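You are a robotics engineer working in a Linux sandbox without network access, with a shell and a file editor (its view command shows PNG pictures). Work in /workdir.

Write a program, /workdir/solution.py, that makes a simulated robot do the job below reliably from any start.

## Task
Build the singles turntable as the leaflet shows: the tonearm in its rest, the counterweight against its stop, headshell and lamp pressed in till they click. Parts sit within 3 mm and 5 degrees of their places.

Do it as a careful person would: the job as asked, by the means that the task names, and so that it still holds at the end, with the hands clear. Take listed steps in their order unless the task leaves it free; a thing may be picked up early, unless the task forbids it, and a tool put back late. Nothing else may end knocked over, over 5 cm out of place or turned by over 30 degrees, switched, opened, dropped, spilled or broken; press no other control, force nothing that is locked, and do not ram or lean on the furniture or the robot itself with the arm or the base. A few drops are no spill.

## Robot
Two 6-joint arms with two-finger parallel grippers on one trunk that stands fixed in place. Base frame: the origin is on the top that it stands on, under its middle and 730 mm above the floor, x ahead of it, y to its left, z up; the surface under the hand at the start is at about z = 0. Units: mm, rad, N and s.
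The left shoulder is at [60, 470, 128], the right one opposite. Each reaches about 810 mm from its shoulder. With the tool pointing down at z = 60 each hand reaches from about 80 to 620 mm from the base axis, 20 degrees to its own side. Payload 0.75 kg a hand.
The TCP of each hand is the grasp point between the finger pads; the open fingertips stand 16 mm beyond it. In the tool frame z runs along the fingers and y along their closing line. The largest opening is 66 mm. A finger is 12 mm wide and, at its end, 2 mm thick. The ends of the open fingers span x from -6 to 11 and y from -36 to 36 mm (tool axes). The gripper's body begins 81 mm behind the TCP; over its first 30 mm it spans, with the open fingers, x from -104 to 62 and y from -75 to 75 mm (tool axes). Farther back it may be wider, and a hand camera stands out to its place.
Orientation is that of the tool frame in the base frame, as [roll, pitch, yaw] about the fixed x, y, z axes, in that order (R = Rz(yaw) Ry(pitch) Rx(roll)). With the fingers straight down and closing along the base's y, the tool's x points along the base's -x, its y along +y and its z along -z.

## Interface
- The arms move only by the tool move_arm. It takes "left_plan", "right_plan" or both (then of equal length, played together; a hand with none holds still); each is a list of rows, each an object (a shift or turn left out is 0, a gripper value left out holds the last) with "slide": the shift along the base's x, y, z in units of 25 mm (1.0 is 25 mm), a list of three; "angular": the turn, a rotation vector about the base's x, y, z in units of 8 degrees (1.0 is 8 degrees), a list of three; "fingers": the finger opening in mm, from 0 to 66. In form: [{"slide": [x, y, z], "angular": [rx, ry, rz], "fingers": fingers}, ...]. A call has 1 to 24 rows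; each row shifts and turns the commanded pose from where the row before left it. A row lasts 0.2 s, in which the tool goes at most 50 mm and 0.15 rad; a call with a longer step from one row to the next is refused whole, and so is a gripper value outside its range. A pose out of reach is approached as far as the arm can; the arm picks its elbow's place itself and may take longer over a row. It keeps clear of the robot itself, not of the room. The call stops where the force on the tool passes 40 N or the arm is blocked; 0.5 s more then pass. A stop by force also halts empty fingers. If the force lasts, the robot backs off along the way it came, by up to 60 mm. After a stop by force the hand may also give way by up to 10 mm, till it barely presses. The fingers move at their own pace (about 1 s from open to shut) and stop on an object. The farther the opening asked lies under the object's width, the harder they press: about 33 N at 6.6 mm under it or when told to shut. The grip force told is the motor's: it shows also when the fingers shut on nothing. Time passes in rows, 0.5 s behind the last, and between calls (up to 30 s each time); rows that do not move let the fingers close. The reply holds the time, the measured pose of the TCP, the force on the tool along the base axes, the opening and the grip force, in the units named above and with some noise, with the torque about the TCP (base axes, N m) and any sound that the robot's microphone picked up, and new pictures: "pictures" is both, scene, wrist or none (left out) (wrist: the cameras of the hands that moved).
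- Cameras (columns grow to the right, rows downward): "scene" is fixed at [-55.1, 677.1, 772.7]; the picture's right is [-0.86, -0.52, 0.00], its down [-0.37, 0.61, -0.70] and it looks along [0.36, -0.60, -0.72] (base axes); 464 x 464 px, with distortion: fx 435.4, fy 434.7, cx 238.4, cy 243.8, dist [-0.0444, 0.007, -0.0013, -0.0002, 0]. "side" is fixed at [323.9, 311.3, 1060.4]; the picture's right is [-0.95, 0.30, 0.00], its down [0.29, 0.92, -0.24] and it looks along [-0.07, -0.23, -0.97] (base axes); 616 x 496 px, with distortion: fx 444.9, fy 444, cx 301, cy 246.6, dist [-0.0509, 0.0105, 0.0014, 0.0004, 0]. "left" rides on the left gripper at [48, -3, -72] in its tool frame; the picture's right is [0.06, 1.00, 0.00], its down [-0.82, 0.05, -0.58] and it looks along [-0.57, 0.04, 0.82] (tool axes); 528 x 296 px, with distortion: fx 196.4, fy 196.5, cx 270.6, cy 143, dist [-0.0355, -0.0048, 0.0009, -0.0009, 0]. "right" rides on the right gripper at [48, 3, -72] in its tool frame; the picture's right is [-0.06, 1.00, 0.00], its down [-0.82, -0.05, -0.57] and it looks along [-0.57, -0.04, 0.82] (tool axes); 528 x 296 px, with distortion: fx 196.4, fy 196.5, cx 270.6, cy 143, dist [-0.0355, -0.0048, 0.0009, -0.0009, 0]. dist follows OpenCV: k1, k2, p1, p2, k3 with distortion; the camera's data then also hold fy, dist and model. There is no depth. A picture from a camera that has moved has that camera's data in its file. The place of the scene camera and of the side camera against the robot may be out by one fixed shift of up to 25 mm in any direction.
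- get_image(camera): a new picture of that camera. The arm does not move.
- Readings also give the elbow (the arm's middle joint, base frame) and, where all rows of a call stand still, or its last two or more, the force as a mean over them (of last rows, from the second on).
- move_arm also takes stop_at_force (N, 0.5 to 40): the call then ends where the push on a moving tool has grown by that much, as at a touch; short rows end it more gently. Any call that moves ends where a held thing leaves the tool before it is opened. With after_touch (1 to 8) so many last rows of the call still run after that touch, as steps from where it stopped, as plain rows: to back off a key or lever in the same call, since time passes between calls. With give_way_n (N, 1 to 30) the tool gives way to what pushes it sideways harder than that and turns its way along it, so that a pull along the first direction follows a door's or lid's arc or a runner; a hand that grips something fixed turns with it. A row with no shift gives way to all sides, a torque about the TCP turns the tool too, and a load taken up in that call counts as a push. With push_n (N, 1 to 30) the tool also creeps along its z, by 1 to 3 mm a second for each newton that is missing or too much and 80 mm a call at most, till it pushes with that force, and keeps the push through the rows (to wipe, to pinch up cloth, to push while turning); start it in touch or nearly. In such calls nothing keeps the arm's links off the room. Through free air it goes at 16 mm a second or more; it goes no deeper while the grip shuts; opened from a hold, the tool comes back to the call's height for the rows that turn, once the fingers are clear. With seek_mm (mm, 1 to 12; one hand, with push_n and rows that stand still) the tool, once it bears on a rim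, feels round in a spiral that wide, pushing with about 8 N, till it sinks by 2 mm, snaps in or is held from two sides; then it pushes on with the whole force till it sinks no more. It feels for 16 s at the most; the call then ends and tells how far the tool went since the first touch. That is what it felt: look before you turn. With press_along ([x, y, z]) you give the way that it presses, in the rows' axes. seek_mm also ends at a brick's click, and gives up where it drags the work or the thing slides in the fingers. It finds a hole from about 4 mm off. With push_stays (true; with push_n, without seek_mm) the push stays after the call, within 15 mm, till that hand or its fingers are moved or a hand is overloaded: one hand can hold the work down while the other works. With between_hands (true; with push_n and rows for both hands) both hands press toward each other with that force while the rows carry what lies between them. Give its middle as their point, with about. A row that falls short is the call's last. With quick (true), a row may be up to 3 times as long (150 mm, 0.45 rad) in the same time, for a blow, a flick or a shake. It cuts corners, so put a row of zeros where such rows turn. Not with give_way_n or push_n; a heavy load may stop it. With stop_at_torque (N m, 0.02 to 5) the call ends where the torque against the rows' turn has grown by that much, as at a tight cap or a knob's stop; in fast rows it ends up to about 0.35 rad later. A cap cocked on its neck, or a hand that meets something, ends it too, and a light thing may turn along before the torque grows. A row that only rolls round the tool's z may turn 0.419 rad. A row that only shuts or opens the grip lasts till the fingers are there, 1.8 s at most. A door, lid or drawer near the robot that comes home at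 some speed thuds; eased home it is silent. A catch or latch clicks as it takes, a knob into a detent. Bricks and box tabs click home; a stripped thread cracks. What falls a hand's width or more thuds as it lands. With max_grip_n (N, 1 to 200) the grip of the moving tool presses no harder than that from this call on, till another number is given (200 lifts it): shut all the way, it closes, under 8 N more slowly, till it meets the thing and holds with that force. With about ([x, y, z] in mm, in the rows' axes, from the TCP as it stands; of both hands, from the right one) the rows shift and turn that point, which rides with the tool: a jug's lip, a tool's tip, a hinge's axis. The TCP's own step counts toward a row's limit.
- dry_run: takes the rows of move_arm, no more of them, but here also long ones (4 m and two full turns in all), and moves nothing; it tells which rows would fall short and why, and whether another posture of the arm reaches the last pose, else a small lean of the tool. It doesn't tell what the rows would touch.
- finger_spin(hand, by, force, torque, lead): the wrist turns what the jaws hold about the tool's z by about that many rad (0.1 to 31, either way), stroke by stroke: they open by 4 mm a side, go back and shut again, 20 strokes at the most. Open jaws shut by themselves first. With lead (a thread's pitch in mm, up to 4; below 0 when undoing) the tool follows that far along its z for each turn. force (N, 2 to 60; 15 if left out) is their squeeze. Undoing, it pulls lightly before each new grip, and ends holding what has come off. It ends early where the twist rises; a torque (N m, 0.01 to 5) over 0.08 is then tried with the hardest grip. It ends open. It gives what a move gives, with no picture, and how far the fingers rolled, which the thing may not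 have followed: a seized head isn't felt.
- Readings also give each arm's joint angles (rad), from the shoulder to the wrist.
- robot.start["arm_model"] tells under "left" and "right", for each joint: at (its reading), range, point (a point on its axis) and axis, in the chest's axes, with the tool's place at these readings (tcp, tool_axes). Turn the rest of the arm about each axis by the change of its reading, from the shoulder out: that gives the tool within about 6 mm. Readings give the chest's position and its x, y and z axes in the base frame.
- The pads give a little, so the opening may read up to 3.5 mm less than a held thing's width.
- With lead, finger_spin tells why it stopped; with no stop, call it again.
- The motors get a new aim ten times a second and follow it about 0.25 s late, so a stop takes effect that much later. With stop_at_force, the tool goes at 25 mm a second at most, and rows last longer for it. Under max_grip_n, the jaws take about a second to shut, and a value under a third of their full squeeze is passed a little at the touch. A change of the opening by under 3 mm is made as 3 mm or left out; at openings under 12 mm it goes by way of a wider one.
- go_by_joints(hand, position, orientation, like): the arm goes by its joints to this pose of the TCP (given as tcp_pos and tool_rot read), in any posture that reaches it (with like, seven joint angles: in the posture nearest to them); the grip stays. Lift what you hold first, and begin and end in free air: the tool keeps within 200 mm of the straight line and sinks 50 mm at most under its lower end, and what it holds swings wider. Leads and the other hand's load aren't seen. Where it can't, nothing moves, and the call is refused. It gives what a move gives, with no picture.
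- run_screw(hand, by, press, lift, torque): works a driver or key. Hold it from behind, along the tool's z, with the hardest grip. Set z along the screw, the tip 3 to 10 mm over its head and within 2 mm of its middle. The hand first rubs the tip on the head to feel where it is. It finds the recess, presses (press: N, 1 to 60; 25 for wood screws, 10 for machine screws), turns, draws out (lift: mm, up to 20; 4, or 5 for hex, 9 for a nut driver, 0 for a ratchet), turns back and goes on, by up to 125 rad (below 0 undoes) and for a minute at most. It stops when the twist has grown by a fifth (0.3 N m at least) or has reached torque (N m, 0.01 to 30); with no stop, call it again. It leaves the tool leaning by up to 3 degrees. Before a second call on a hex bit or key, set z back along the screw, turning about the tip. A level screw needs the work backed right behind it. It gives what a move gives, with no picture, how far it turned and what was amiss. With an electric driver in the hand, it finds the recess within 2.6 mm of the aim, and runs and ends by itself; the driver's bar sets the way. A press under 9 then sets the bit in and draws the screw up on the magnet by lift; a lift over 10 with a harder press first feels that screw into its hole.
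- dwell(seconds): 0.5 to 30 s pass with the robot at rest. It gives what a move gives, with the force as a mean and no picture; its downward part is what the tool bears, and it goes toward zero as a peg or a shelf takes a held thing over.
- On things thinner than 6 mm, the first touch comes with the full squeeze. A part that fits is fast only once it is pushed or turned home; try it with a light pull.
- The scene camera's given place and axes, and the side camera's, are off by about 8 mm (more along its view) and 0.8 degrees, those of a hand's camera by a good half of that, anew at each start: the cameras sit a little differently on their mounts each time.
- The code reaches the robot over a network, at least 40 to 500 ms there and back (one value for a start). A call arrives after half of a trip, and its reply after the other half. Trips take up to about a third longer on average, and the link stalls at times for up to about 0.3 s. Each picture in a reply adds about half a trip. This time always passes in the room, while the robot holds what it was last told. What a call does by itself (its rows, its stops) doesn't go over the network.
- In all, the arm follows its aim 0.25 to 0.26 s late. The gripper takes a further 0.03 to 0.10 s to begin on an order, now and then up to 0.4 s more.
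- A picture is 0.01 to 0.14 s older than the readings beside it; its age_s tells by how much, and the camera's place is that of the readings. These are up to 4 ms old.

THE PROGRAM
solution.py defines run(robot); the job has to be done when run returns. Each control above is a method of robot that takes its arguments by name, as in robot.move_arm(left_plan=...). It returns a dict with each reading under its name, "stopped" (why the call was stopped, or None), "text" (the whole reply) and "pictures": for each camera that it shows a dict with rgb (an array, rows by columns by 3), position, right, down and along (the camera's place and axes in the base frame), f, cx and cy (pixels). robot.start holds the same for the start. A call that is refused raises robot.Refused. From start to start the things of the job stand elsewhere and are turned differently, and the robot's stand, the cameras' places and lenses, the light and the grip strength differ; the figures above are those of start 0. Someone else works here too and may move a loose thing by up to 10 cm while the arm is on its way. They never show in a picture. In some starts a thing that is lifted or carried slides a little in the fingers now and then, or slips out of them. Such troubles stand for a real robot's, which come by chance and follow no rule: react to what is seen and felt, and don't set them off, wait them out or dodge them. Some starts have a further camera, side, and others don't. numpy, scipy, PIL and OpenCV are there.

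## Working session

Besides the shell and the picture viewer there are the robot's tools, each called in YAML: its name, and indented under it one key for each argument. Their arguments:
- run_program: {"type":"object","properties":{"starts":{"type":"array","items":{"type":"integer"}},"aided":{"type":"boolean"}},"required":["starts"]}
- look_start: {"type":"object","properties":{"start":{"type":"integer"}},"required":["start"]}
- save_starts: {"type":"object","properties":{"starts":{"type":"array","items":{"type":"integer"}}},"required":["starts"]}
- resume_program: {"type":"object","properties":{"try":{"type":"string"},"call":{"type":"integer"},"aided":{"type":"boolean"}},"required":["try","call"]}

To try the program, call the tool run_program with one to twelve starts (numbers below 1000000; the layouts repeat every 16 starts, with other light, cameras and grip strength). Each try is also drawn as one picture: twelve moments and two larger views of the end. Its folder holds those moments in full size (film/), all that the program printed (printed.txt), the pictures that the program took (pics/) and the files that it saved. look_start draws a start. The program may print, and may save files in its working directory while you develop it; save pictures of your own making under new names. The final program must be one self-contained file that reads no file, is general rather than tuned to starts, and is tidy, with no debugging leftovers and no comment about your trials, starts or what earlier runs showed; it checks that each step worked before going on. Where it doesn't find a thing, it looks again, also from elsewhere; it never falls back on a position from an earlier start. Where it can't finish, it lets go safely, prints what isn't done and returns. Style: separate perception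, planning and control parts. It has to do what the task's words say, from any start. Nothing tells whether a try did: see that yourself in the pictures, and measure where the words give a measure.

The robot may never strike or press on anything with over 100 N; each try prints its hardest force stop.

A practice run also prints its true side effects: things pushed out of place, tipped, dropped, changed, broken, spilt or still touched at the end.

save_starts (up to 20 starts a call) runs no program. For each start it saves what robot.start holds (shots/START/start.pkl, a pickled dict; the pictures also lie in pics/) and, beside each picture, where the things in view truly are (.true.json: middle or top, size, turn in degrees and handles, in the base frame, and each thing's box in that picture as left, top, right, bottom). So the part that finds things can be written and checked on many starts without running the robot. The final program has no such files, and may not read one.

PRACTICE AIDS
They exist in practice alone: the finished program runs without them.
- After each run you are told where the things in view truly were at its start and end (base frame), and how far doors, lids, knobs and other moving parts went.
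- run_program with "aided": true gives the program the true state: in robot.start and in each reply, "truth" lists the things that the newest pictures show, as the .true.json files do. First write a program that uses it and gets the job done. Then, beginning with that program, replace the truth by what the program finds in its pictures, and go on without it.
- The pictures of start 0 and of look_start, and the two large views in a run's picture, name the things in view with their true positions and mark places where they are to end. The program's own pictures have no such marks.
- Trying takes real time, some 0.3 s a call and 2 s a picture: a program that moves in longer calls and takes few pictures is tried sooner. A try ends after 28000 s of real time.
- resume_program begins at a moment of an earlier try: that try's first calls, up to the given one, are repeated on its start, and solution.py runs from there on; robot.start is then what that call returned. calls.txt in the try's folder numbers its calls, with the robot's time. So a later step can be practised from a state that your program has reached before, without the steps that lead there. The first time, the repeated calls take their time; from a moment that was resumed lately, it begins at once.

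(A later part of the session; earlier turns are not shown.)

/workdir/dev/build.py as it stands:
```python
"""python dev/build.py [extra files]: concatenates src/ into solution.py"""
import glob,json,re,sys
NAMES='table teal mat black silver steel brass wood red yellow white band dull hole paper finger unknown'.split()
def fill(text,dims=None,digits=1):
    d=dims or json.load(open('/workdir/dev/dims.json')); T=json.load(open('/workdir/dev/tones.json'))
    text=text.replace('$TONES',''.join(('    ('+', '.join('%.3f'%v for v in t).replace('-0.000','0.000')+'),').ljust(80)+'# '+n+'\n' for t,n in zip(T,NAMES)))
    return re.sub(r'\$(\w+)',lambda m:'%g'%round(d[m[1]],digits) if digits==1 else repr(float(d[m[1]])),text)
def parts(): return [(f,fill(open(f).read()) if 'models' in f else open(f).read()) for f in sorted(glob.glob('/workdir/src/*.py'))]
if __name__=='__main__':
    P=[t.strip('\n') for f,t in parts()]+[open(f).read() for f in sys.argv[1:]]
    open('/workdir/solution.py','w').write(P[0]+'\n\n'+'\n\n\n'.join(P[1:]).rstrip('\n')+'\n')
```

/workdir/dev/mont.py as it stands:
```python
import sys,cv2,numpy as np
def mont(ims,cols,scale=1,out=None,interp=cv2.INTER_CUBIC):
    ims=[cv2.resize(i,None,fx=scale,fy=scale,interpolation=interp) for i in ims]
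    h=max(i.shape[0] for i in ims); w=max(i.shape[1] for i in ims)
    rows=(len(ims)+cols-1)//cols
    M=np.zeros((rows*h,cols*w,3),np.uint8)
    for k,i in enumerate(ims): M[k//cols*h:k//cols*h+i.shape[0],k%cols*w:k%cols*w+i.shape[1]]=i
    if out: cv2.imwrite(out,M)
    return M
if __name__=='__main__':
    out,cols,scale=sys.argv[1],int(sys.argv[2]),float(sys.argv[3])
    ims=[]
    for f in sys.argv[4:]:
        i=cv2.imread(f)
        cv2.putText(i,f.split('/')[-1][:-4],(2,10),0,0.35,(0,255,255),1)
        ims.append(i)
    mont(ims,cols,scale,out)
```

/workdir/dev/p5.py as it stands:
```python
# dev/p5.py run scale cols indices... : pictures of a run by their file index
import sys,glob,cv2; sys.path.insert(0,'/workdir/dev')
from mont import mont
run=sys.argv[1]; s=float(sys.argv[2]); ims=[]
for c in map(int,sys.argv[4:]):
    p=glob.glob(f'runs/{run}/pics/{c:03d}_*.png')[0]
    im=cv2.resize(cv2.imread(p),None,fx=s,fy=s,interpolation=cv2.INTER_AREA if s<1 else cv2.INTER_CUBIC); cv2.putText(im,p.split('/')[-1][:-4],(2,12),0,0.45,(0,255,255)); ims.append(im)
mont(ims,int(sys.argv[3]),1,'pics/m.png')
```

run_program:
  starts: [1060,1061,1062,1063,1064,1065,1066,1067,1068,1069,1070,1071]
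  aided: false

```text
start 1060: the program ran to its end; ended at 671 s after 288 calls; force stops 0; side effects: none; picture: runs/043_start1060/film.png
truly, at the start (base frame, mm): spoked platter middle [334.0, 333.0, 12.0], turned -16.0 degrees; spindle hub middle [358.0, -218.0, 55.0], turned 4.0 degrees; tonearm middle [341.0, -366.0, 45.0], turned -98.0 degrees; centre adapter middle [216.0, -185.0, 17.0], turned -43.0 degrees; counterweight middle [402.0, -305.0, 32.0], turned -98.0 degrees; headshell middle [262.0, -285.0, 35.0], turned -98.0 degrees; stylus lamp middle [291.0, -246.0, 24.0], turned -144.0 degrees; parts board middle [334.0, -290.0, 31.0], turned -98.0 degrees; turntable plinth middle [275.0, 50.0, 54.0], turned -90.0 degrees; turntable leaflet middle [615.0, 52.0, 133.0], turned -91.0 degrees
truly, at the end (base frame, mm): spoked platter middle [280.0, 91.0, 66.0], turned -60.0 degrees; spindle hub middle [280.0, 90.0, 61.0], turned 33.0 degrees; tonearm middle [307.0, -55.0, 91.0], turned -90.0 degrees; centre adapter middle [280.0, 90.0, 86.0], turned -134.0 degrees; counterweight middle [376.0, -55.0, 101.0], turned -90.0 degrees; headshell middle [203.0, -54.0, 97.0], turned -90.0 degrees; stylus lamp middle [178.0, 15.0, 71.0], turned -86.0 degrees; parts board middle [334.0, -290.0, 31.0], turned -98.0 degrees
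The turntable is built.

start 1061: the program ran to its end; ended at 1093 s after 440 calls; force stops 0; side effects: none; picture: runs/043_start1061/film.png
truly, at the start (base frame, mm): spoked platter middle [289.0, 458.0, 12.0], turned -6.0 degrees; spindle hub middle [164.0, -204.0, 39.0], turned -75.0 degrees; tonearm middle [427.0, -312.0, 45.0], turned -79.0 degrees; centre adapter middle [282.0, -331.0, 18.0], turned -10.0 degrees; counterweight middle [466.0, -234.0, 32.0], turned -79.0 degrees; headshell middle [327.0, -260.0, 35.0], turned -79.0 degrees; stylus lamp middle [352.0, -197.0, 24.0], turned 23.0 degrees; turntable plinth middle [325.0, 100.0, 54.0], turned -90.0 degrees; parts board middle [396.0, -241.0, 31.0], turned -79.0 degrees; turntable leaflet middle [605.0, 133.0, 133.0], turned -95.0 degrees
truly, at the end (base frame, mm): spoked platter middle [329.0, 140.0, 66.0], turned -46.0 degrees; spindle hub middle [330.0, 140.0, 61.0], turned 36.0 degrees; tonearm middle [357.0, -5.0, 91.0], turned -90.0 degrees; centre adapter middle [329.0, 140.0, 86.0], turned -76.0 degrees; counterweight middle [426.0, -5.0, 101.0], turned -90.0 degrees; headshell middle [253.0, -5.0, 97.0], turned -90.0 degrees; stylus lamp middle [228.0, 65.0, 71.0], turned -146.0 degrees; parts board middle [396.0, -241.0, 31.0], turned -79.0 degrees; turntable plinth middle [325.0, 100.0, 54.0], turned -90.0 degrees
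Trouble: the hub has shifted in the fingers.
Trouble: the adapter does not lie in the fingers as it should.
The turntable is built.

start 1062: the program ran to its end; ended at 731 s after 323 calls; force stops 0; side effects: none; picture: runs/043_start1062/film.png
truly, at the start (base frame, mm): spoked platter middle [212.0, 316.0, 12.0], turned 175.0 degrees; spindle hub middle [330.0, -145.0, 39.0], turned 84.0 degrees; tonearm middle [190.0, -322.0, 45.0], turned -97.0 degrees; centre adapter middle [440.0, -221.0, 8.0], turned 130.0 degrees; counterweight middle [250.0, -259.0, 32.0], turned -97.0 degrees; headshell middle [110.0, -242.0, 35.0], turned -97.0 degrees; stylus lamp middle [140.0, -150.0, 24.0], turned -22.0 degrees; turntable plinth middle [275.0, 50.0, 54.0], turned -90.0 degrees; turntable leaflet middle [573.0, 126.0, 133.0], turned -95.0 degrees; parts board middle [181.0, -245.0, 31.0], turned -97.0 degrees
truly, at the end (base frame, mm): spoked platter middle [280.0, 90.0, 66.0], turned -150.0 degrees; spindle hub middle [280.0, 90.0, 61.0], turned 98.0 degrees; tonearm middle [307.0, -55.0, 91.0], turned -90.0 degrees; centre adapter middle [280.0, 90.0, 86.0], turned 46.0 degrees; counterweight middle [376.0, -55.0, 101.0], turned -90.0 degrees; headshell middle [203.0, -56.0, 97.0], turned -90.0 degrees; stylus lamp middle [178.0, 15.0, 71.0], turned -154.0 degrees; parts board middle [181.0, -245.0, 31.0], turned -97.0 degrees
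The turntable is built.

start 1063: the program ran to its end; ended at 795 s after 318 calls; force stops 0; side effects: none; picture: runs/043_start1063/film.png
truly, at the start (base frame, mm): spoked platter middle [240.0, 385.0, 12.0], turned 81.0 degrees; spindle hub middle [112.0, -300.0, 39.0], turned 65.0 degrees; tonearm middle [302.0, -349.0, 45.0], turned -77.0 degrees; centre adapter middle [391.0, -233.0, 17.0], turned 174.0 degrees; counterweight middle [338.0, -269.0, 32.0], turned -77.0 degrees; headshell middle [200.0, -301.0, 35.0], turned -77.0 degrees; stylus lamp middle [209.0, -175.0, 21.0], turned 106.0 degrees; turntable plinth middle [275.0, 50.0, 54.0], turned -90.0 degrees; turntable leaflet middle [544.0, 35.0, 133.0], turned -86.0 degrees; parts board middle [268.0, -280.0, 31.0], turned -77.0 degrees
truly, at the end (base frame, mm): spoked platter middle [280.0, 90.0, 66.0], turned 0.0 degrees; spindle hub middle [280.0, 90.0, 61.0], turned 175.0 degrees; tonearm middle [307.0, -55.0, 91.0], turned -90.0 degrees; centre adapter middle [280.0, 90.0, 86.0], turned -105.0 degrees; counterweight middle [376.0, -55.0, 101.0], turned -90.0 degrees; headshell middle [203.0, -54.0, 97.0], turned -90.0 degrees; stylus lamp middle [178.0, 15.0, 71.0], turned 5.0 degrees; parts board middle [268.0, -280.0, 31.0], turned -77.0 degrees
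The turntable is built.

start 1064: the program ran to its end; ended at 787 s after 337 calls; force stops 0; side effects: none; picture: runs/043_start1064/film.png
truly, at the start (base frame, mm): spoked platter middle [348.0, 411.0, 12.0], turned -10.0 degrees; spindle hub middle [168.0, -198.0, 39.0], turned -64.0 degrees; tonearm middle [410.0, -333.0, 45.0], turned -92.0 degrees; centre adapter middle [170.0, -12.0, 8.0], turned 4.0 degrees; counterweight middle [465.0, -266.0, 32.0], turned -92.0 degrees; headshell middle [323.0, -260.0, 35.0], turned -92.0 degrees; stylus lamp middle [361.0, -207.0, 24.0], turned -69.0 degrees; turntable plinth middle [325.0, 50.0, 54.0], turned -90.0 degrees; parts board middle [395.0, -258.0, 31.0], turned -92.0 degrees; turntable leaflet middle [655.0, -49.0, 133.0], turned -86.0 degrees
truly, at the end (base frame, mm): spoked platter middle [329.0, 90.0, 66.0], turned -45.0 degrees; spindle hub middle [330.0, 90.0, 61.0], turned 86.0 degrees; tonearm middle [357.0, -55.0, 91.0], turned -90.0 degrees; centre adapter middle [330.0, 90.0, 86.0], turned -42.0 degrees; counterweight middle [426.0, -55.0, 101.0], turned -90.0 degrees; headshell middle [253.0, -56.0, 97.0], turned -90.0 degrees; stylus lamp middle [228.0, 15.0, 71.0], turned -161.0 degrees; parts board middle [395.0, -258.0, 31.0], turned -92.0 degrees
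Trouble: the lamp has shifted in the fingers.
The turntable is built.

start 1065: the program ran to its end; ended at 992 s after 393 calls; force stops 0; side effects: none; picture: runs/043_start1065/film.png
truly, at the start (base frame, mm): spoked platter middle [238.0, 302.0, 12.0], turned 58.0 degrees; spindle hub middle [402.0, -424.0, 39.0], turned -104.0 degrees; tonearm middle [278.0, -386.0, 45.0], turned -106.0 degrees; centre adapter middle [418.0, -308.0, 17.0], turned -22.0 degrees; counterweight middle [347.0, -334.0, 32.0], turned -106.0 degrees; headshell middle [211.0, -295.0, 35.0], turned -106.0 degrees; stylus lamp middle [311.0, -168.0, 7.0], turned -47.0 degrees; turntable plinth middle [275.0, 0.0, 54.0], turned -90.0 degrees; parts board middle [281.0, -309.0, 31.0], turned -106.0 degrees; turntable leaflet middle [585.0, 59.0, 133.0], turned -92.0 degrees
truly, at the end (base frame, mm): spoked platter middle [281.0, 40.0, 66.0], turned 31.0 degrees; spindle hub middle [280.0, 40.0, 61.0], turned -48.0 degrees; tonearm middle [307.0, -105.0, 91.0], turned -90.0 degrees; centre adapter middle [280.0, 40.0, 86.0], turned 56.0 degrees; counterweight middle [376.0, -105.0, 101.0], turned -90.0 degrees; headshell middle [203.0, -104.0, 97.0], turned -90.0 degrees; stylus lamp middle [178.0, -35.0, 71.0], turned 156.0 degrees; parts board middle [281.0, -309.0, 31.0], turned -106.0 degrees
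Trouble: the lamp has shifted in the fingers.
The turntable is built.

start 1066: the program ran to its end; ended at 716 s after 285 calls; force stops 0; side effects: none; picture: runs/043_start1066/film.png
truly, at the start (base frame, mm): spoked platter middle [330.0, 375.0, 12.0], turned 8.0 degrees; spindle hub middle [364.0, -175.0, 36.0], turned -68.0 degrees; tonearm middle [266.0, -314.0, 45.0], turned -90.0 degrees; centre adapter middle [69.0, -117.0, 8.0], turned -46.0 degrees; counterweight middle [319.0, -245.0, 32.0], turned -90.0 degrees; headshell middle [177.0, -245.0, 35.0], turned -90.0 degrees; stylus lamp middle [214.0, -169.0, 23.0], turned -11.0 degrees; turntable plinth middle [225.0, 100.0, 54.0], turned -90.0 degrees; turntable leaflet middle [557.0, 129.0, 133.0], turned -87.0 degrees; parts board middle [249.0, -239.0, 31.0], turned -90.0 degrees
truly, at the end (base frame, mm): spoked platter middle [230.0, 141.0, 66.0], turned -60.0 degrees; spindle hub middle [230.0, 140.0, 61.0], turned -162.0 degrees; tonearm middle [257.0, -5.0, 91.0], turned -90.0 degrees; centre adapter middle [230.0, 141.0, 86.0], turned -136.0 degrees; counterweight middle [326.0, -5.0, 101.0], turned -90.0 degrees; headshell middle [153.0, -5.0, 97.0], turned -90.0 degrees; stylus lamp middle [128.0, 65.0, 71.0], turned 147.0 degrees; parts board middle [249.0, -239.0, 31.0], turned -90.0 degrees; turntable plinth middle [225.0, 100.0, 54.0], turned -90.0 degrees
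The turntable is built.

start 1067: the program ran to its end; ended at 737 s after 292 calls; force stops 0; side effects: none; picture: runs/043_start1067/film.png
truly, at the start (base frame, mm): spoked platter middle [290.0, 367.0, 12.0], turned 145.0 degrees; spindle hub middle [59.0, -223.0, 39.0], turned 5.0 degrees; tonearm middle [286.0, -391.0, 45.0], turned -81.0 degrees; centre adapter middle [394.0, -120.0, 8.0], turned 165.0 degrees; counterweight middle [328.0, -314.0, 32.0], turned -81.0 degrees; headshell middle [188.0, -335.0, 35.0], turned -81.0 degrees; stylus lamp middle [274.0, -193.0, 7.0], turned 98.0 degrees; turntable plinth middle [225.0, 0.0, 54.0], turned -90.0 degrees; parts board middle [258.0, -319.0, 31.0], turned -81.0 degrees; turntable leaflet middle [555.0, -81.0, 133.0], turned -92.0 degrees
truly, at the end (base frame, mm): spoked platter middle [230.0, 41.0, 66.0], turned 120.0 degrees; spindle hub middle [230.0, 40.0, 61.0], turned -25.0 degrees; tonearm middle [257.0, -105.0, 91.0], turned -90.0 degrees; centre adapter middle [230.0, 40.0, 86.0], turned -91.0 degrees; counterweight middle [326.0, -105.0, 101.0], turned -90.0 degrees; headshell middle [153.0, -104.0, 97.0], turned -90.0 degrees; stylus lamp middle [128.0, -35.0, 71.0], turned -4.0 degrees; parts board middle [258.0, -319.0, 31.0], turned -81.0 degrees
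The turntable is built.

start 1068: the program ran to its end; ended at 753 s after 307 calls; force stops 0; side effects: none; picture: runs/043_start1068/film.png
truly, at the start (base frame, mm): spoked platter middle [355.0, 379.0, 12.0], turned -16.0 degrees; spindle hub middle [403.0, -351.0, 39.0], turned 94.0 degrees; tonearm middle [386.0, -263.0, 45.0], turned -85.0 degrees; centre adapter middle [207.0, -106.0, 8.0], turned -178.0 degrees; counterweight middle [432.0, -190.0, 32.0], turned -85.0 degrees; headshell middle [291.0, -202.0, 35.0], turned -85.0 degrees; stylus lamp middle [330.0, -124.0, 23.0], turned -34.0 degrees; parts board middle [362.0, -190.0, 31.0], turned -85.0 degrees; turntable plinth middle [325.0, 100.0, 54.0], turned -90.0 degrees; turntable leaflet middle [609.0, 170.0, 133.0], turned -93.0 degrees
truly, at the end (base frame, mm): spoked platter middle [329.0, 140.0, 66.0], turned -60.0 degrees; spindle hub middle [330.0, 140.0, 61.0], turned -131.0 degrees; tonearm middle [357.0, -5.0, 91.0], turned -90.0 degrees; centre adapter middle [330.0, 140.0, 86.0], turned -177.0 degrees; counterweight middle [425.0, -6.0, 101.0], turned -90.0 degrees; headshell middle [253.0, -5.0, 97.0], turned -90.0 degrees; stylus lamp middle [228.0, 65.0, 71.0], turned -34.0 degrees; parts board middle [362.0, -191.0, 31.0], turned -85.0 degrees; turntable plinth middle [325.0, 100.0, 54.0], turned -90.0 degrees
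The turntable is built.

start 1069: the program ran to its end; ended at 634 s after 298 calls; force stops 0; side effects: none; picture: runs/043_start1069/film.png
truly, at the start (base frame, mm): spoked platter middle [223.0, 260.0, 12.0], turned -115.0 degrees; spindle hub middle [336.0, -559.0, 39.0], turned 90.0 degrees; tonearm middle [343.0, -480.0, 45.0], turned -90.0 degrees; centre adapter middle [173.0, -313.0, 8.0], turned 59.0 degrees; counterweight middle [395.0, -411.0, 32.0], turned -90.0 degrees; headshell middle [254.0, -410.0, 35.0], turned -90.0 degrees; stylus lamp middle [308.0, -396.0, 24.0], turned -31.0 degrees; parts board middle [325.0, -405.0, 31.0], turned -90.0 degrees; turntable plinth middle [325.0, -100.0, 54.0], turned -90.0 degrees
truly, at the end (base frame, mm): spoked platter middle [330.0, -60.0, 66.0], turned 60.0 degrees; spindle hub middle [330.0, -60.0, 61.0], turned 166.0 degrees; tonearm middle [357.0, -205.0, 91.0], turned -90.0 degrees; centre adapter middle [330.0, -60.0, 86.0], turned 75.0 degrees; counterweight middle [426.0, -205.0, 101.0], turned -90.0 degrees; headshell middle [253.0, -204.0, 97.0], turned -90.0 degrees; stylus lamp middle [228.0, -135.0, 71.0], turned 130.0 degrees; parts board middle [325.0, -405.0, 31.0], turned -90.0 degrees; turntable plinth middle [325.0, -100.0, 54.0], turned -90.0 degrees
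Trouble: the tonearm has slipped out of the fingers.
The turntable is built.

start 1070: the program ran to its end; ended at 890 s after 343 calls; force stops 0; side effects: none; picture: runs/043_start1070/film.png
truly, at the start (base frame, mm): spoked platter middle [339.0, 394.0, 12.0], turned -47.0 degrees; spindle hub middle [510.0, -81.0, 25.0], turned 108.0 degrees; tonearm middle [428.0, -276.0, 45.0], turned -70.0 degrees; centre adapter middle [401.0, -343.0, 8.0], turned 102.0 degrees; counterweight middle [454.0, -193.0, 32.0], turned -70.0 degrees; headshell middle [321.0, -240.0, 35.0], turned -70.0 degrees; stylus lamp middle [358.0, -125.0, 24.0], turned -46.0 degrees; turntable plinth middle [325.0, 100.0, 54.0], turned -90.0 degrees; parts board middle [387.0, -211.0, 31.0], turned -70.0 degrees; turntable leaflet middle [670.0, 113.0, 133.0], turned -89.0 degrees
truly, at the end (base frame, mm): spoked platter middle [331.0, 140.0, 66.0], turned -45.0 degrees; spindle hub middle [330.0, 140.0, 61.0], turned -130.0 degrees; tonearm middle [357.0, -5.0, 91.0], turned -90.0 degrees; centre adapter middle [330.0, 141.0, 86.0], turned 45.0 degrees; counterweight middle [426.0, -5.0, 101.0], turned -90.0 degrees; headshell middle [253.0, -4.0, 97.0], turned -90.0 degrees; stylus lamp middle [228.0, 65.0, 71.0], turned 130.0 degrees; parts board middle [387.0, -211.0, 31.0], turned -70.0 degrees; turntable plinth middle [325.0, 100.0, 54.0], turned -90.0 degrees
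The turntable is built.

start 1071: the program ran to its end; ended at 1004 s after 387 calls; force stops 0; side effects: none; picture: runs/043_start1071/film.png
truly, at the start (base frame, mm): spoked platter middle [283.0, 293.0, 12.0], turned 164.0 degrees; spindle hub middle [329.0, -243.0, 41.0], turned -152.0 degrees; tonearm middle [364.0, -416.0, 45.0], turned -77.0 degrees; centre adapter middle [440.0, -224.0, 16.0], turned -149.0 degrees; counterweight middle [400.0, -337.0, 32.0], turned -77.0 degrees; headshell middle [262.0, -368.0, 35.0], turned -77.0 degrees; stylus lamp middle [216.0, -240.0, 7.0], turned -49.0 degrees; parts board middle [330.0, -347.0, 31.0], turned -77.0 degrees; turntable leaflet middle [570.0, 80.0, 133.0], turned -82.0 degrees
truly, at the end (base frame, mm): spoked platter middle [280.0, 40.0, 66.0], turned 121.0 degrees; spindle hub middle [280.0, 40.0, 61.0], turned 78.0 degrees; tonearm middle [307.0, -105.0, 91.0], turned -90.0 degrees; centre adapter middle [280.0, 40.0, 86.0], turned -119.0 degrees; counterweight middle [376.0, -105.0, 101.0], turned -90.0 degrees; headshell middle [203.0, -106.0, 97.0], turned -90.0 degrees; stylus lamp middle [178.0, -35.0, 71.0], turned -17.0 degrees; parts board middle [330.0, -347.0, 31.0], turned -77.0 degrees
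Trouble: the tonearm has shifted in the fingers.
Trouble: the lamp has shifted in the fingers.
The turntable is built.
```

run_program:
  starts: [1072,1073,1074,1075,1076,1077,1078,1079,1080,1081,1084,1086]
  aided: false

```text
start 1072: the program ran to its end; ended at 715 s after 315 calls; force stops 0; side effects: none; picture: runs/044_start1072/film.png
truly, at the start (base frame, mm): spoked platter middle [340.0, 432.0, 12.0], turned 85.0 degrees; spindle hub middle [498.0, -244.0, 39.0], turned -92.0 degrees; tonearm middle [376.0, -308.0, 45.0], turned -78.0 degrees; centre adapter middle [159.0, -10.0, 8.0], turned 97.0 degrees; counterweight middle [413.0, -229.0, 32.0], turned -78.0 degrees; headshell middle [274.0, -259.0, 35.0], turned -78.0 degrees; stylus lamp middle [320.0, -232.0, 24.0], turned 74.0 degrees; turntable plinth middle [325.0, 100.0, 54.0], turned -90.0 degrees; parts board middle [343.0, -238.0, 31.0], turned -78.0 degrees; turntable leaflet middle [599.0, 159.0, 133.0], turned -96.0 degrees
truly, at the end (base frame, mm): spoked platter middle [330.0, 140.0, 66.0], turned 45.0 degrees; spindle hub middle [330.0, 140.0, 61.0], turned -31.0 degrees; tonearm middle [358.0, -5.0, 91.0], turned -90.0 degrees; centre adapter middle [330.0, 140.0, 86.0], turned 97.0 degrees; counterweight middle [427.0, -5.0, 101.0], turned -90.0 degrees; headshell middle [253.0, -4.0, 97.0], turned -90.0 degrees; stylus lamp middle [228.0, 65.0, 71.0], turned -70.0 degrees; parts board middle [343.0, -238.0, 31.0], turned -78.0 degrees; turntable plinth middle [325.0, 100.0, 54.0], turned -90.0 degrees
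The turntable is built.

start 1073: the program ran to its end; ended at 806 s after 341 calls; force stops 0; side effects: none; picture: runs/044_start1073/film.png
truly, at the start (base frame, mm): spoked platter middle [295.0, 387.0, 12.0], turned -83.0 degrees; spindle hub middle [89.0, -98.0, 39.0], turned 179.0 degrees; tonearm middle [242.0, -280.0, 45.0], turned -90.0 degrees; centre adapter middle [237.0, -346.0, 8.0], turned -163.0 degrees; counterweight middle [295.0, -211.0, 32.0], turned -90.0 degrees; headshell middle [154.0, -210.0, 35.0], turned -90.0 degrees; stylus lamp middle [206.0, -124.0, 24.0], turned -90.0 degrees; turntable plinth middle [225.0, 100.0, 54.0], turned -90.0 degrees; turntable leaflet middle [537.0, 23.0, 133.0], turned -83.0 degrees; parts board middle [225.0, -205.0, 31.0], turned -90.0 degrees
truly, at the end (base frame, mm): spoked platter middle [230.0, 140.0, 66.0], turned -149.0 degrees; spindle hub middle [230.0, 140.0, 61.0], turned -115.0 degrees; tonearm middle [257.0, -5.0, 91.0], turned -90.0 degrees; centre adapter middle [230.0, 140.0, 86.0], turned 153.0 degrees; counterweight middle [326.0, -5.0, 101.0], turned -90.0 degrees; headshell middle [153.0, -4.0, 97.0], turned -90.0 degrees; stylus lamp middle [128.0, 65.0, 71.0], turned -157.0 degrees; parts board middle [225.0, -205.0, 31.0], turned -90.0 degrees; turntable plinth middle [225.0, 100.0, 54.0], turned -90.0 degrees
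Trouble: the fingers have not got hold of the lamp.
Trouble: the fingers have not got hold of the lamp.
The turntable is built.

start 1074: the program ran to its end; ended at 735 s after 309 calls; force stops 0; side effects: none; picture: runs/044_start1074/film.png
truly, at the start (base frame, mm): spoked platter middle [155.0, 270.0, 12.0], turned -92.0 degrees; spindle hub middle [442.0, -92.0, 39.0], turned 60.0 degrees; tonearm middle [324.0, -465.0, 45.0], turned -84.0 degrees; centre adapter middle [319.0, -230.0, 8.0], turned -167.0 degrees; counterweight middle [369.0, -391.0, 32.0], turned -84.0 degrees; headshell middle [228.0, -405.0, 35.0], turned -84.0 degrees; stylus lamp middle [268.0, -314.0, 23.0], turned -73.0 degrees; parts board middle [299.0, -393.0, 31.0], turned -84.0 degrees
truly, at the end (base frame, mm): spoked platter middle [280.0, -10.0, 66.0], turned -119.0 degrees; spindle hub middle [280.0, -10.0, 61.0], turned 75.0 degrees; tonearm middle [307.0, -155.0, 91.0], turned -90.0 degrees; centre adapter middle [280.0, -10.0, 86.0], turned 62.0 degrees; counterweight middle [376.0, -155.0, 101.0], turned -90.0 degrees; headshell middle [203.0, -154.0, 97.0], turned -90.0 degrees; stylus lamp middle [178.0, -85.0, 71.0], turned -176.0 degrees; parts board middle [299.0, -393.0, 31.0], turned -84.0 degrees
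The turntable is built.

start 1075: the program ran to its end; ended at 1057 s after 425 calls; force stops 0; side effects: none; picture: runs/044_start1075/film.png
truly, at the start (base frame, mm): spoked platter middle [247.0, 395.0, 12.0], turned -104.0 degrees; spindle hub middle [495.0, 38.0, 39.0], turned -77.0 degrees; tonearm middle [333.0, -307.0, 45.0], turned -86.0 degrees; centre adapter middle [482.0, -122.0, 8.0], turned -91.0 degrees; counterweight middle [381.0, -234.0, 32.0], turned -86.0 degrees; headshell middle [240.0, -243.0, 35.0], turned -86.0 degrees; stylus lamp middle [270.0, -79.0, 8.0], turned -171.0 degrees; turntable plinth middle [325.0, 100.0, 54.0], turned -90.0 degrees; parts board middle [311.0, -233.0, 31.0], turned -86.0 degrees; turntable leaflet middle [664.0, 54.0, 133.0], turned -92.0 degrees
truly, at the end (base frame, mm): spoked platter middle [330.0, 140.0, 66.0], turned -134.0 degrees; spindle hub middle [330.0, 140.0, 61.0], turned -92.0 degrees; tonearm middle [357.0, -5.0, 91.0], turned -90.0 degrees; centre adapter middle [330.0, 140.0, 86.0], turned -31.0 degrees; counterweight middle [426.0, -5.0, 101.0], turned -90.0 degrees; headshell middle [253.0, -4.0, 97.0], turned -90.0 degrees; stylus lamp middle [228.0, 65.0, 71.0], turned -63.0 degrees; parts board middle [311.0, -234.0, 31.0], turned -86.0 degrees; turntable plinth middle [325.0, 100.0, 54.0], turned -90.0 degrees
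Trouble: the tonearm has shifted in the fingers.
The turntable is built.

start 1076: the program ran to its end; ended at 785 s after 332 calls; force stops 0; side effects: none; picture: runs/044_start1076/film.png
truly, at the start (base frame, mm): spoked platter middle [334.0, 333.0, 12.0], turned -16.0 degrees; spindle hub middle [358.0, -218.0, 55.0], turned 4.0 degrees; tonearm middle [341.0, -366.0, 45.0], turned -98.0 degrees; centre adapter middle [216.0, -185.0, 17.0], turned -43.0 degrees; counterweight middle [402.0, -305.0, 32.0], turned -98.0 degrees; headshell middle [262.0, -285.0, 35.0], turned -98.0 degrees; stylus lamp middle [291.0, -246.0, 24.0], turned -144.0 degrees; turntable plinth middle [275.0, 50.0, 54.0], turned -90.0 degrees; parts board middle [334.0, -290.0, 31.0], turned -98.0 degrees; turntable leaflet middle [615.0, 52.0, 133.0], turned -91.0 degrees
truly, at the end (base frame, mm): spoked platter middle [281.0, 90.0, 66.0], turned -59.0 degrees; spindle hub middle [280.0, 90.0, 61.0], turned 49.0 degrees; tonearm middle [308.0, -55.0, 91.0], turned -90.0 degrees; centre adapter middle [281.0, 90.0, 86.0], turned -149.0 degrees; counterweight middle [376.0, -55.0, 101.0], turned -90.0 degrees; headshell middle [203.0, -56.0, 97.0], turned -90.0 degrees; stylus lamp middle [178.0, 15.0, 71.0], turned -61.0 degrees; parts board middle [334.0, -290.0, 31.0], turned -98.0 degrees
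Trouble: the tonearm has slipped out of the fingers.
The turntable is built.

start 1077: the program ran to its end; ended at 768 s after 313 calls; force stops 0; side effects: none; picture: runs/044_start1077/film.png
truly, at the start (base frame, mm): spoked platter middle [289.0, 458.0, 12.0], turned -6.0 degrees; spindle hub middle [164.0, -204.0, 39.0], turned -75.0 degrees; tonearm middle [428.0, -312.0, 45.0], turned -79.0 degrees; centre adapter middle [282.0, -331.0, 18.0], turned -10.0 degrees; counterweight middle [466.0, -234.0, 32.0], turned -79.0 degrees; headshell middle [327.0, -259.0, 35.0], turned -79.0 degrees; stylus lamp middle [352.0, -196.0, 24.0], turned 23.0 degrees; turntable plinth middle [325.0, 100.0, 54.0], turned -90.0 degrees; parts board middle [397.0, -241.0, 31.0], turned -79.0 degrees; turntable leaflet middle [605.0, 133.0, 133.0], turned -95.0 degrees
truly, at the end (base frame, mm): spoked platter middle [330.0, 141.0, 66.0], turned -60.0 degrees; spindle hub middle [330.0, 140.0, 61.0], turned 163.0 degrees; tonearm middle [357.0, -5.0, 91.0], turned -90.0 degrees; centre adapter middle [330.0, 140.0, 86.0], turned -61.0 degrees; counterweight middle [426.0, -5.0, 101.0], turned -90.0 degrees; headshell middle [253.0, -4.0, 97.0], turned -90.0 degrees; stylus lamp middle [228.0, 65.0, 71.0], turned -133.0 degrees; parts board middle [397.0, -241.0, 31.0], turned -79.0 degrees; turntable plinth middle [325.0, 100.0, 54.0], turned -90.0 degrees
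The turntable is built.

start 1078: the program ran to its end; ended at 796 s after 330 calls; force stops 0; side effects: none; picture: runs/044_start1078/film.png
truly, at the start (base frame, mm): spoked platter middle [212.0, 316.0, 12.0], turned 175.0 degrees; spindle hub middle [330.0, -145.0, 39.0], turned 84.0 degrees; tonearm middle [190.0, -322.0, 45.0], turned -97.0 degrees; centre adapter middle [440.0, -221.0, 8.0], turned 130.0 degrees; counterweight middle [250.0, -259.0, 32.0], turned -97.0 degrees; headshell middle [110.0, -242.0, 35.0], turned -97.0 degrees; stylus lamp middle [140.0, -150.0, 24.0], turned -22.0 degrees; turntable plinth middle [275.0, 50.0, 54.0], turned -90.0 degrees; turntable leaflet middle [573.0, 126.0, 133.0], turned -95.0 degrees; parts board middle [182.0, -245.0, 31.0], turned -97.0 degrees
truly, at the end (base frame, mm): spoked platter middle [280.0, 91.0, 66.0], turned 120.0 degrees; spindle hub middle [280.0, 90.0, 61.0], turned 98.0 degrees; tonearm middle [308.0, -55.0, 91.0], turned -90.0 degrees; centre adapter middle [280.0, 90.0, 86.0], turned 41.0 degrees; counterweight middle [377.0, -55.0, 101.0], turned -90.0 degrees; headshell middle [204.0, -54.0, 97.0], turned -90.0 degrees; stylus lamp middle [178.0, 15.0, 71.0], turned -84.0 degrees; parts board middle [182.0, -246.0, 31.0], turned -97.0 degrees
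Trouble: the lamp has shifted in the fingers.
The turntable is built.

start 1079: the program ran to its end; ended at 869 s after 352 calls; force stops 0; side effects: none; picture: runs/044_start1079/film.png
truly, at the start (base frame, mm): spoked platter middle [240.0, 385.0, 12.0], turned 81.0 degrees; spindle hub middle [112.0, -300.0, 39.0], turned 65.0 degrees; tonearm middle [302.0, -349.0, 45.0], turned -77.0 degrees; centre adapter middle [391.0, -233.0, 17.0], turned 174.0 degrees; counterweight middle [338.0, -269.0, 32.0], turned -77.0 degrees; headshell middle [200.0, -301.0, 35.0], turned -77.0 degrees; stylus lamp middle [209.0, -175.0, 21.0], turned 106.0 degrees; turntable plinth middle [275.0, 50.0, 54.0], turned -90.0 degrees; parts board middle [268.0, -280.0, 31.0], turned -77.0 degrees; turntable leaflet middle [544.0, 35.0, 133.0], turned -86.0 degrees
truly, at the end (base frame, mm): spoked platter middle [280.0, 90.0, 66.0], turned 30.0 degrees; spindle hub middle [280.0, 90.0, 61.0], turned -129.0 degrees; tonearm middle [307.0, -55.0, 91.0], turned -90.0 degrees; centre adapter middle [280.0, 90.0, 86.0], turned 69.0 degrees; counterweight middle [376.0, -55.0, 101.0], turned -90.0 degrees; headshell middle [203.0, -54.0, 97.0], turned -90.0 degrees; stylus lamp middle [178.0, 15.0, 71.0], turned -176.0 degrees; parts board middle [268.0, -280.0, 31.0], turned -77.0 degrees
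Trouble: the lamp has shifted in the fingers.
Trouble: the lamp has shifted in the fingers.
The turntable is built.

start 1080: the program ran to its end; ended at 1256 s after 472 calls; force stops 0; side effects: none; picture: runs/044_start1080/film.png
truly, at the start (base frame, mm): spoked platter middle [348.0, 411.0, 12.0], turned -10.0 degrees; spindle hub middle [168.0, -198.0, 39.0], turned -63.0 degrees; tonearm middle [410.0, -333.0, 45.0], turned -92.0 degrees; centre adapter middle [170.0, -12.0, 8.0], turned 4.0 degrees; counterweight middle [465.0, -266.0, 32.0], turned -92.0 degrees; headshell middle [324.0, -260.0, 35.0], turned -92.0 degrees; stylus lamp middle [361.0, -207.0, 24.0], turned -69.0 degrees; turntable plinth middle [325.0, 50.0, 54.0], turned -90.0 degrees; parts board middle [395.0, -257.0, 31.0], turned -92.0 degrees; turntable leaflet middle [655.0, -49.0, 133.0], turned -86.0 degrees
truly, at the end (base frame, mm): spoked platter middle [329.0, 90.0, 66.0], turned -45.0 degrees; spindle hub middle [330.0, 90.0, 61.0], turned 83.0 degrees; tonearm middle [357.0, -55.0, 91.0], turned -90.0 degrees; centre adapter middle [329.0, 90.0, 86.0], turned 18.0 degrees; counterweight middle [426.0, -55.0, 101.0], turned -90.0 degrees; headshell middle [253.0, -54.0, 97.0], turned -90.0 degrees; stylus lamp middle [228.0, 15.0, 71.0], turned -137.0 degrees; parts board middle [395.0, -258.0, 31.0], turned -92.0 degrees
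Trouble: the adapter is no longer where it was.
Trouble: the tonearm has slipped out of the fingers.
Trouble: the fingers have not got hold of the tonearm.
Trouble: the fingers have not got hold of the tonearm.
Trouble: there is no room to put the tonearm down.
Trouble: the fingers have not got hold of the tonearm.
Trouble: the tonearm does not lie in the fingers as it should.
Trouble: there is no room to put the tonearm down.
Trouble: the fingers have not got hold of the tonearm.
The turntable is built.

start 1081: the program ran to its end; ended at 666 s after 275 calls; force stops 0; side effects: none; picture: runs/044_start1081/film.png
truly, at the start (base frame, mm): spoked platter middle [238.0, 302.0, 12.0], turned 58.0 degrees; spindle hub middle [402.0, -424.0, 39.0], turned -104.0 degrees; tonearm middle [278.0, -386.0, 45.0], turned -105.0 degrees; centre adapter middle [419.0, -307.0, 17.0], turned -22.0 degrees; counterweight middle [347.0, -333.0, 32.0], turned -105.0 degrees; headshell middle [211.0, -295.0, 35.0], turned -105.0 degrees; stylus lamp middle [311.0, -168.0, 7.0], turned -47.0 degrees; parts board middle [281.0, -309.0, 31.0], turned -105.0 degrees; turntable plinth middle [275.0, 0.0, 54.0], turned -90.0 degrees
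truly, at the end (base frame, mm): spoked platter middle [280.0, 41.0, 66.0], turned 30.0 degrees; spindle hub middle [280.0, 40.0, 61.0], turned -59.0 degrees; tonearm middle [307.0, -105.0, 91.0], turned -90.0 degrees; centre adapter middle [280.0, 40.0, 86.0], turned 47.0 degrees; counterweight middle [376.0, -105.0, 101.0], turned -90.0 degrees; headshell middle [203.0, -105.0, 97.0], turned -90.0 degrees; stylus lamp middle [178.0, -35.0, 71.0], turned -146.0 degrees; parts board middle [281.0, -309.0, 31.0], turned -105.0 degrees
The turntable is built.

start 1084: the program ran to its end; ended at 789 s after 299 calls; force stops 0; side effects: none; picture: runs/044_start1084/film.png
truly, at the start (base frame, mm): spoked platter middle [355.0, 379.0, 12.0], turned -16.0 degrees; spindle hub middle [403.0, -351.0, 39.0], turned 94.0 degrees; tonearm middle [386.0, -263.0, 45.0], turned -85.0 degrees; centre adapter middle [207.0, -106.0, 8.0], turned -178.0 degrees; counterweight middle [432.0, -190.0, 32.0], turned -85.0 degrees; headshell middle [291.0, -202.0, 35.0], turned -85.0 degrees; stylus lamp middle [330.0, -124.0, 23.0], turned -34.0 degrees; turntable plinth middle [325.0, 100.0, 54.0], turned -90.0 degrees; parts board middle [362.0, -190.0, 31.0], turned -85.0 degrees; turntable leaflet middle [609.0, 170.0, 133.0], turned -93.0 degrees
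truly, at the end (base frame, mm): spoked platter middle [330.0, 141.0, 66.0], turned -59.0 degrees; spindle hub middle [330.0, 140.0, 61.0], turned -116.0 degrees; tonearm middle [357.0, -5.0, 91.0], turned -90.0 degrees; centre adapter middle [330.0, 141.0, 86.0], turned 168.0 degrees; counterweight middle [427.0, -5.0, 101.0], turned -90.0 degrees; headshell middle [253.0, -4.0, 97.0], turned -90.0 degrees; stylus lamp middle [228.0, 65.0, 71.0], turned -42.0 degrees; parts board middle [362.0, -190.0, 31.0], turned -85.0 degrees; turntable plinth middle [325.0, 100.0, 54.0], turned -90.0 degrees
The turntable is built.

start 1086: the program ran to its end; ended at 981 s after 392 calls; force stops 0; side effects: none; picture: runs/044_start1086/film.png
truly, at the start (base frame, mm): spoked platter middle [339.0, 394.0, 12.0], turned -47.0 degrees; spindle hub middle [510.0, -81.0, 25.0], turned 108.0 degrees; tonearm middle [428.0, -276.0, 45.0], turned -70.0 degrees; centre adapter middle [401.0, -343.0, 8.0], turned 102.0 degrees; counterweight middle [454.0, -193.0, 32.0], turned -70.0 degrees; headshell middle [321.0, -240.0, 35.0], turned -70.0 degrees; stylus lamp middle [358.0, -125.0, 24.0], turned -46.0 degrees; parts board middle [386.0, -211.0, 31.0], turned -70.0 degrees; turntable plinth middle [325.0, 100.0, 54.0], turned -90.0 degrees; turntable leaflet middle [670.0, 112.0, 133.0], turned -89.0 degrees
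truly, at the end (base frame, mm): spoked platter middle [330.0, 141.0, 66.0], turned -45.0 degrees; spindle hub middle [330.0, 140.0, 61.0], turned -127.0 degrees; tonearm middle [357.0, -5.0, 91.0], turned -90.0 degrees; centre adapter middle [330.0, 140.0, 86.0], turned 86.0 degrees; counterweight middle [426.0, -5.0, 101.0], turned -90.0 degrees; headshell middle [253.0, -4.0, 97.0], turned -90.0 degrees; stylus lamp middle [228.0, 65.0, 71.0], turned 84.0 degrees; parts board middle [386.0, -211.0, 31.0], turned -70.0 degrees; turntable plinth middle [325.0, 100.0, 54.0], turned -90.0 degrees
Trouble: the lamp has shifted in the fingers.
The turntable is built.
```

```bash
cd /workdir; ls runs/044_start1080/pics | grep png | awk -F_ '{printf "%s%s ", $1, substr($2,1,1)}' | cut -c200-760
```

```text
 141l 144r 148l 151l 157l 163l 166r 168r 172r 174r 179r 186r 188r 190r 192r 195r 197r 201r 203r 207r 211r 215l 218l 229l 231l 237r 240l 242l 253l 255l 261r 264l 266l 277l 279l 285r 289l 291l 296r 299l 301l 319r 321r 324r 326r 329r 331r 335r 337r 340l 345r 347r 358r 363r 366r 369r 373r 375r 379r 381r 383r 390r 393r 396r 398r 401r 403r 408r 410r 412r 419r 427r 431r 433r 437r 439r 443r 447r 450l 454r 458r 465r 471r 477r 483r 490r 493r 496r 509r 511r 513r 515r 517r 520l 522l 
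```

View /workdir/runs/044_start1080/film.png

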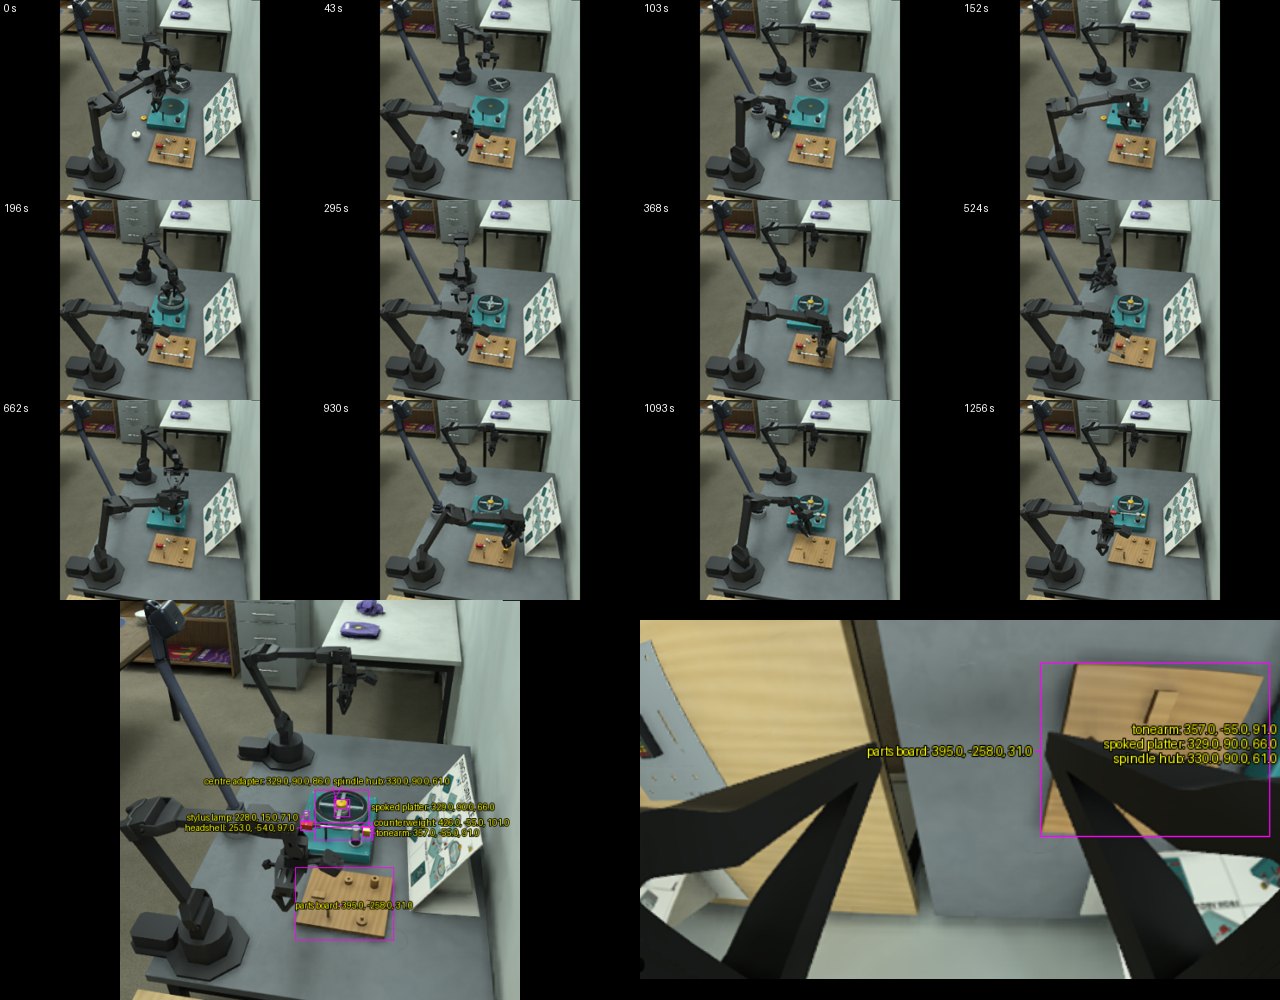

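```bash
cd /workdir; python dev/p5.py 044_start1080 0.75 4 195 201 203 207 211 215 218 237 240 242 261 264 266 285 296 299 301 319 326 331
```

```text
(no output)
```

View /workdir/pics/m.png

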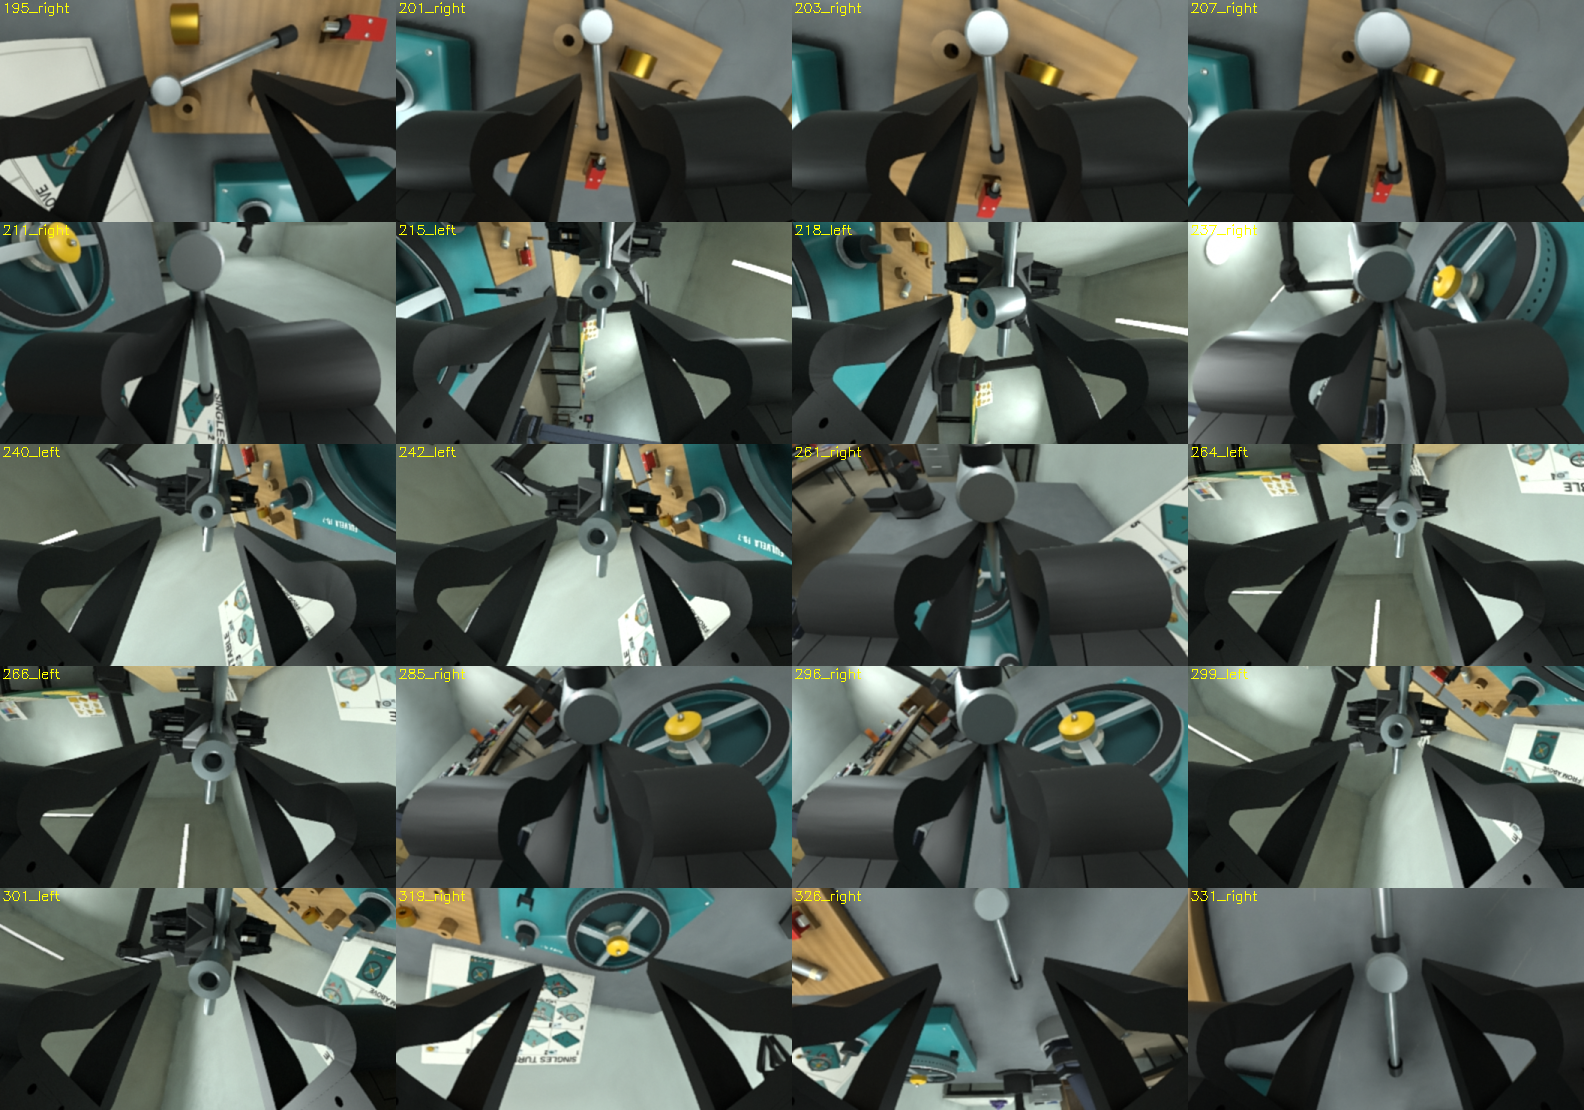

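```bash
cd /workdir; echo '{}' > dev/cfg.json; python dev/build.py dev/trace.py
```

```text
(no output)
```

run_program:
  starts: [1080]
  aided: true

```text
start 1080: the program ran to its end; ended at 820 s after 338 calls; force stops 0; side effects: none; picture: runs/045_start1080/film.png
truly, at the start (base frame, mm): spoked platter middle [348.0, 411.0, 12.0], turned -10.0 degrees; spindle hub middle [168.0, -198.0, 39.0], turned -63.0 degrees; tonearm middle [410.0, -333.0, 45.0], turned -92.0 degrees; centre adapter middle [170.0, -12.0, 8.0], turned 4.0 degrees; counterweight middle [465.0, -266.0, 32.0], turned -92.0 degrees; headshell middle [324.0, -260.0, 35.0], turned -92.0 degrees; stylus lamp middle [361.0, -207.0, 24.0], turned -69.0 degrees; turntable plinth middle [325.0, 50.0, 54.0], turned -90.0 degrees; parts board middle [395.0, -257.0, 31.0], turned -92.0 degrees; turntable leaflet middle [655.0, -49.0, 133.0], turned -86.0 degrees
truly, at the end (base frame, mm): spoked platter middle [330.0, 90.0, 66.0], turned -45.0 degrees; spindle hub middle [330.0, 90.0, 61.0], turned -124.0 degrees; tonearm middle [357.0, -55.0, 91.0], turned -90.0 degrees; centre adapter middle [330.0, 90.0, 86.0], turned -27.0 degrees; counterweight middle [426.0, -55.0, 101.0], turned 90.0 degrees; headshell middle [253.0, -54.0, 97.0], turned -90.0 degrees; stylus lamp middle [228.0, 15.0, 71.0], turned -159.0 degrees; parts board middle [395.0, -258.0, 31.0], turned -92.0 degrees
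Trouble: the weight has slipped out of the fingers.
The turntable is built.
```

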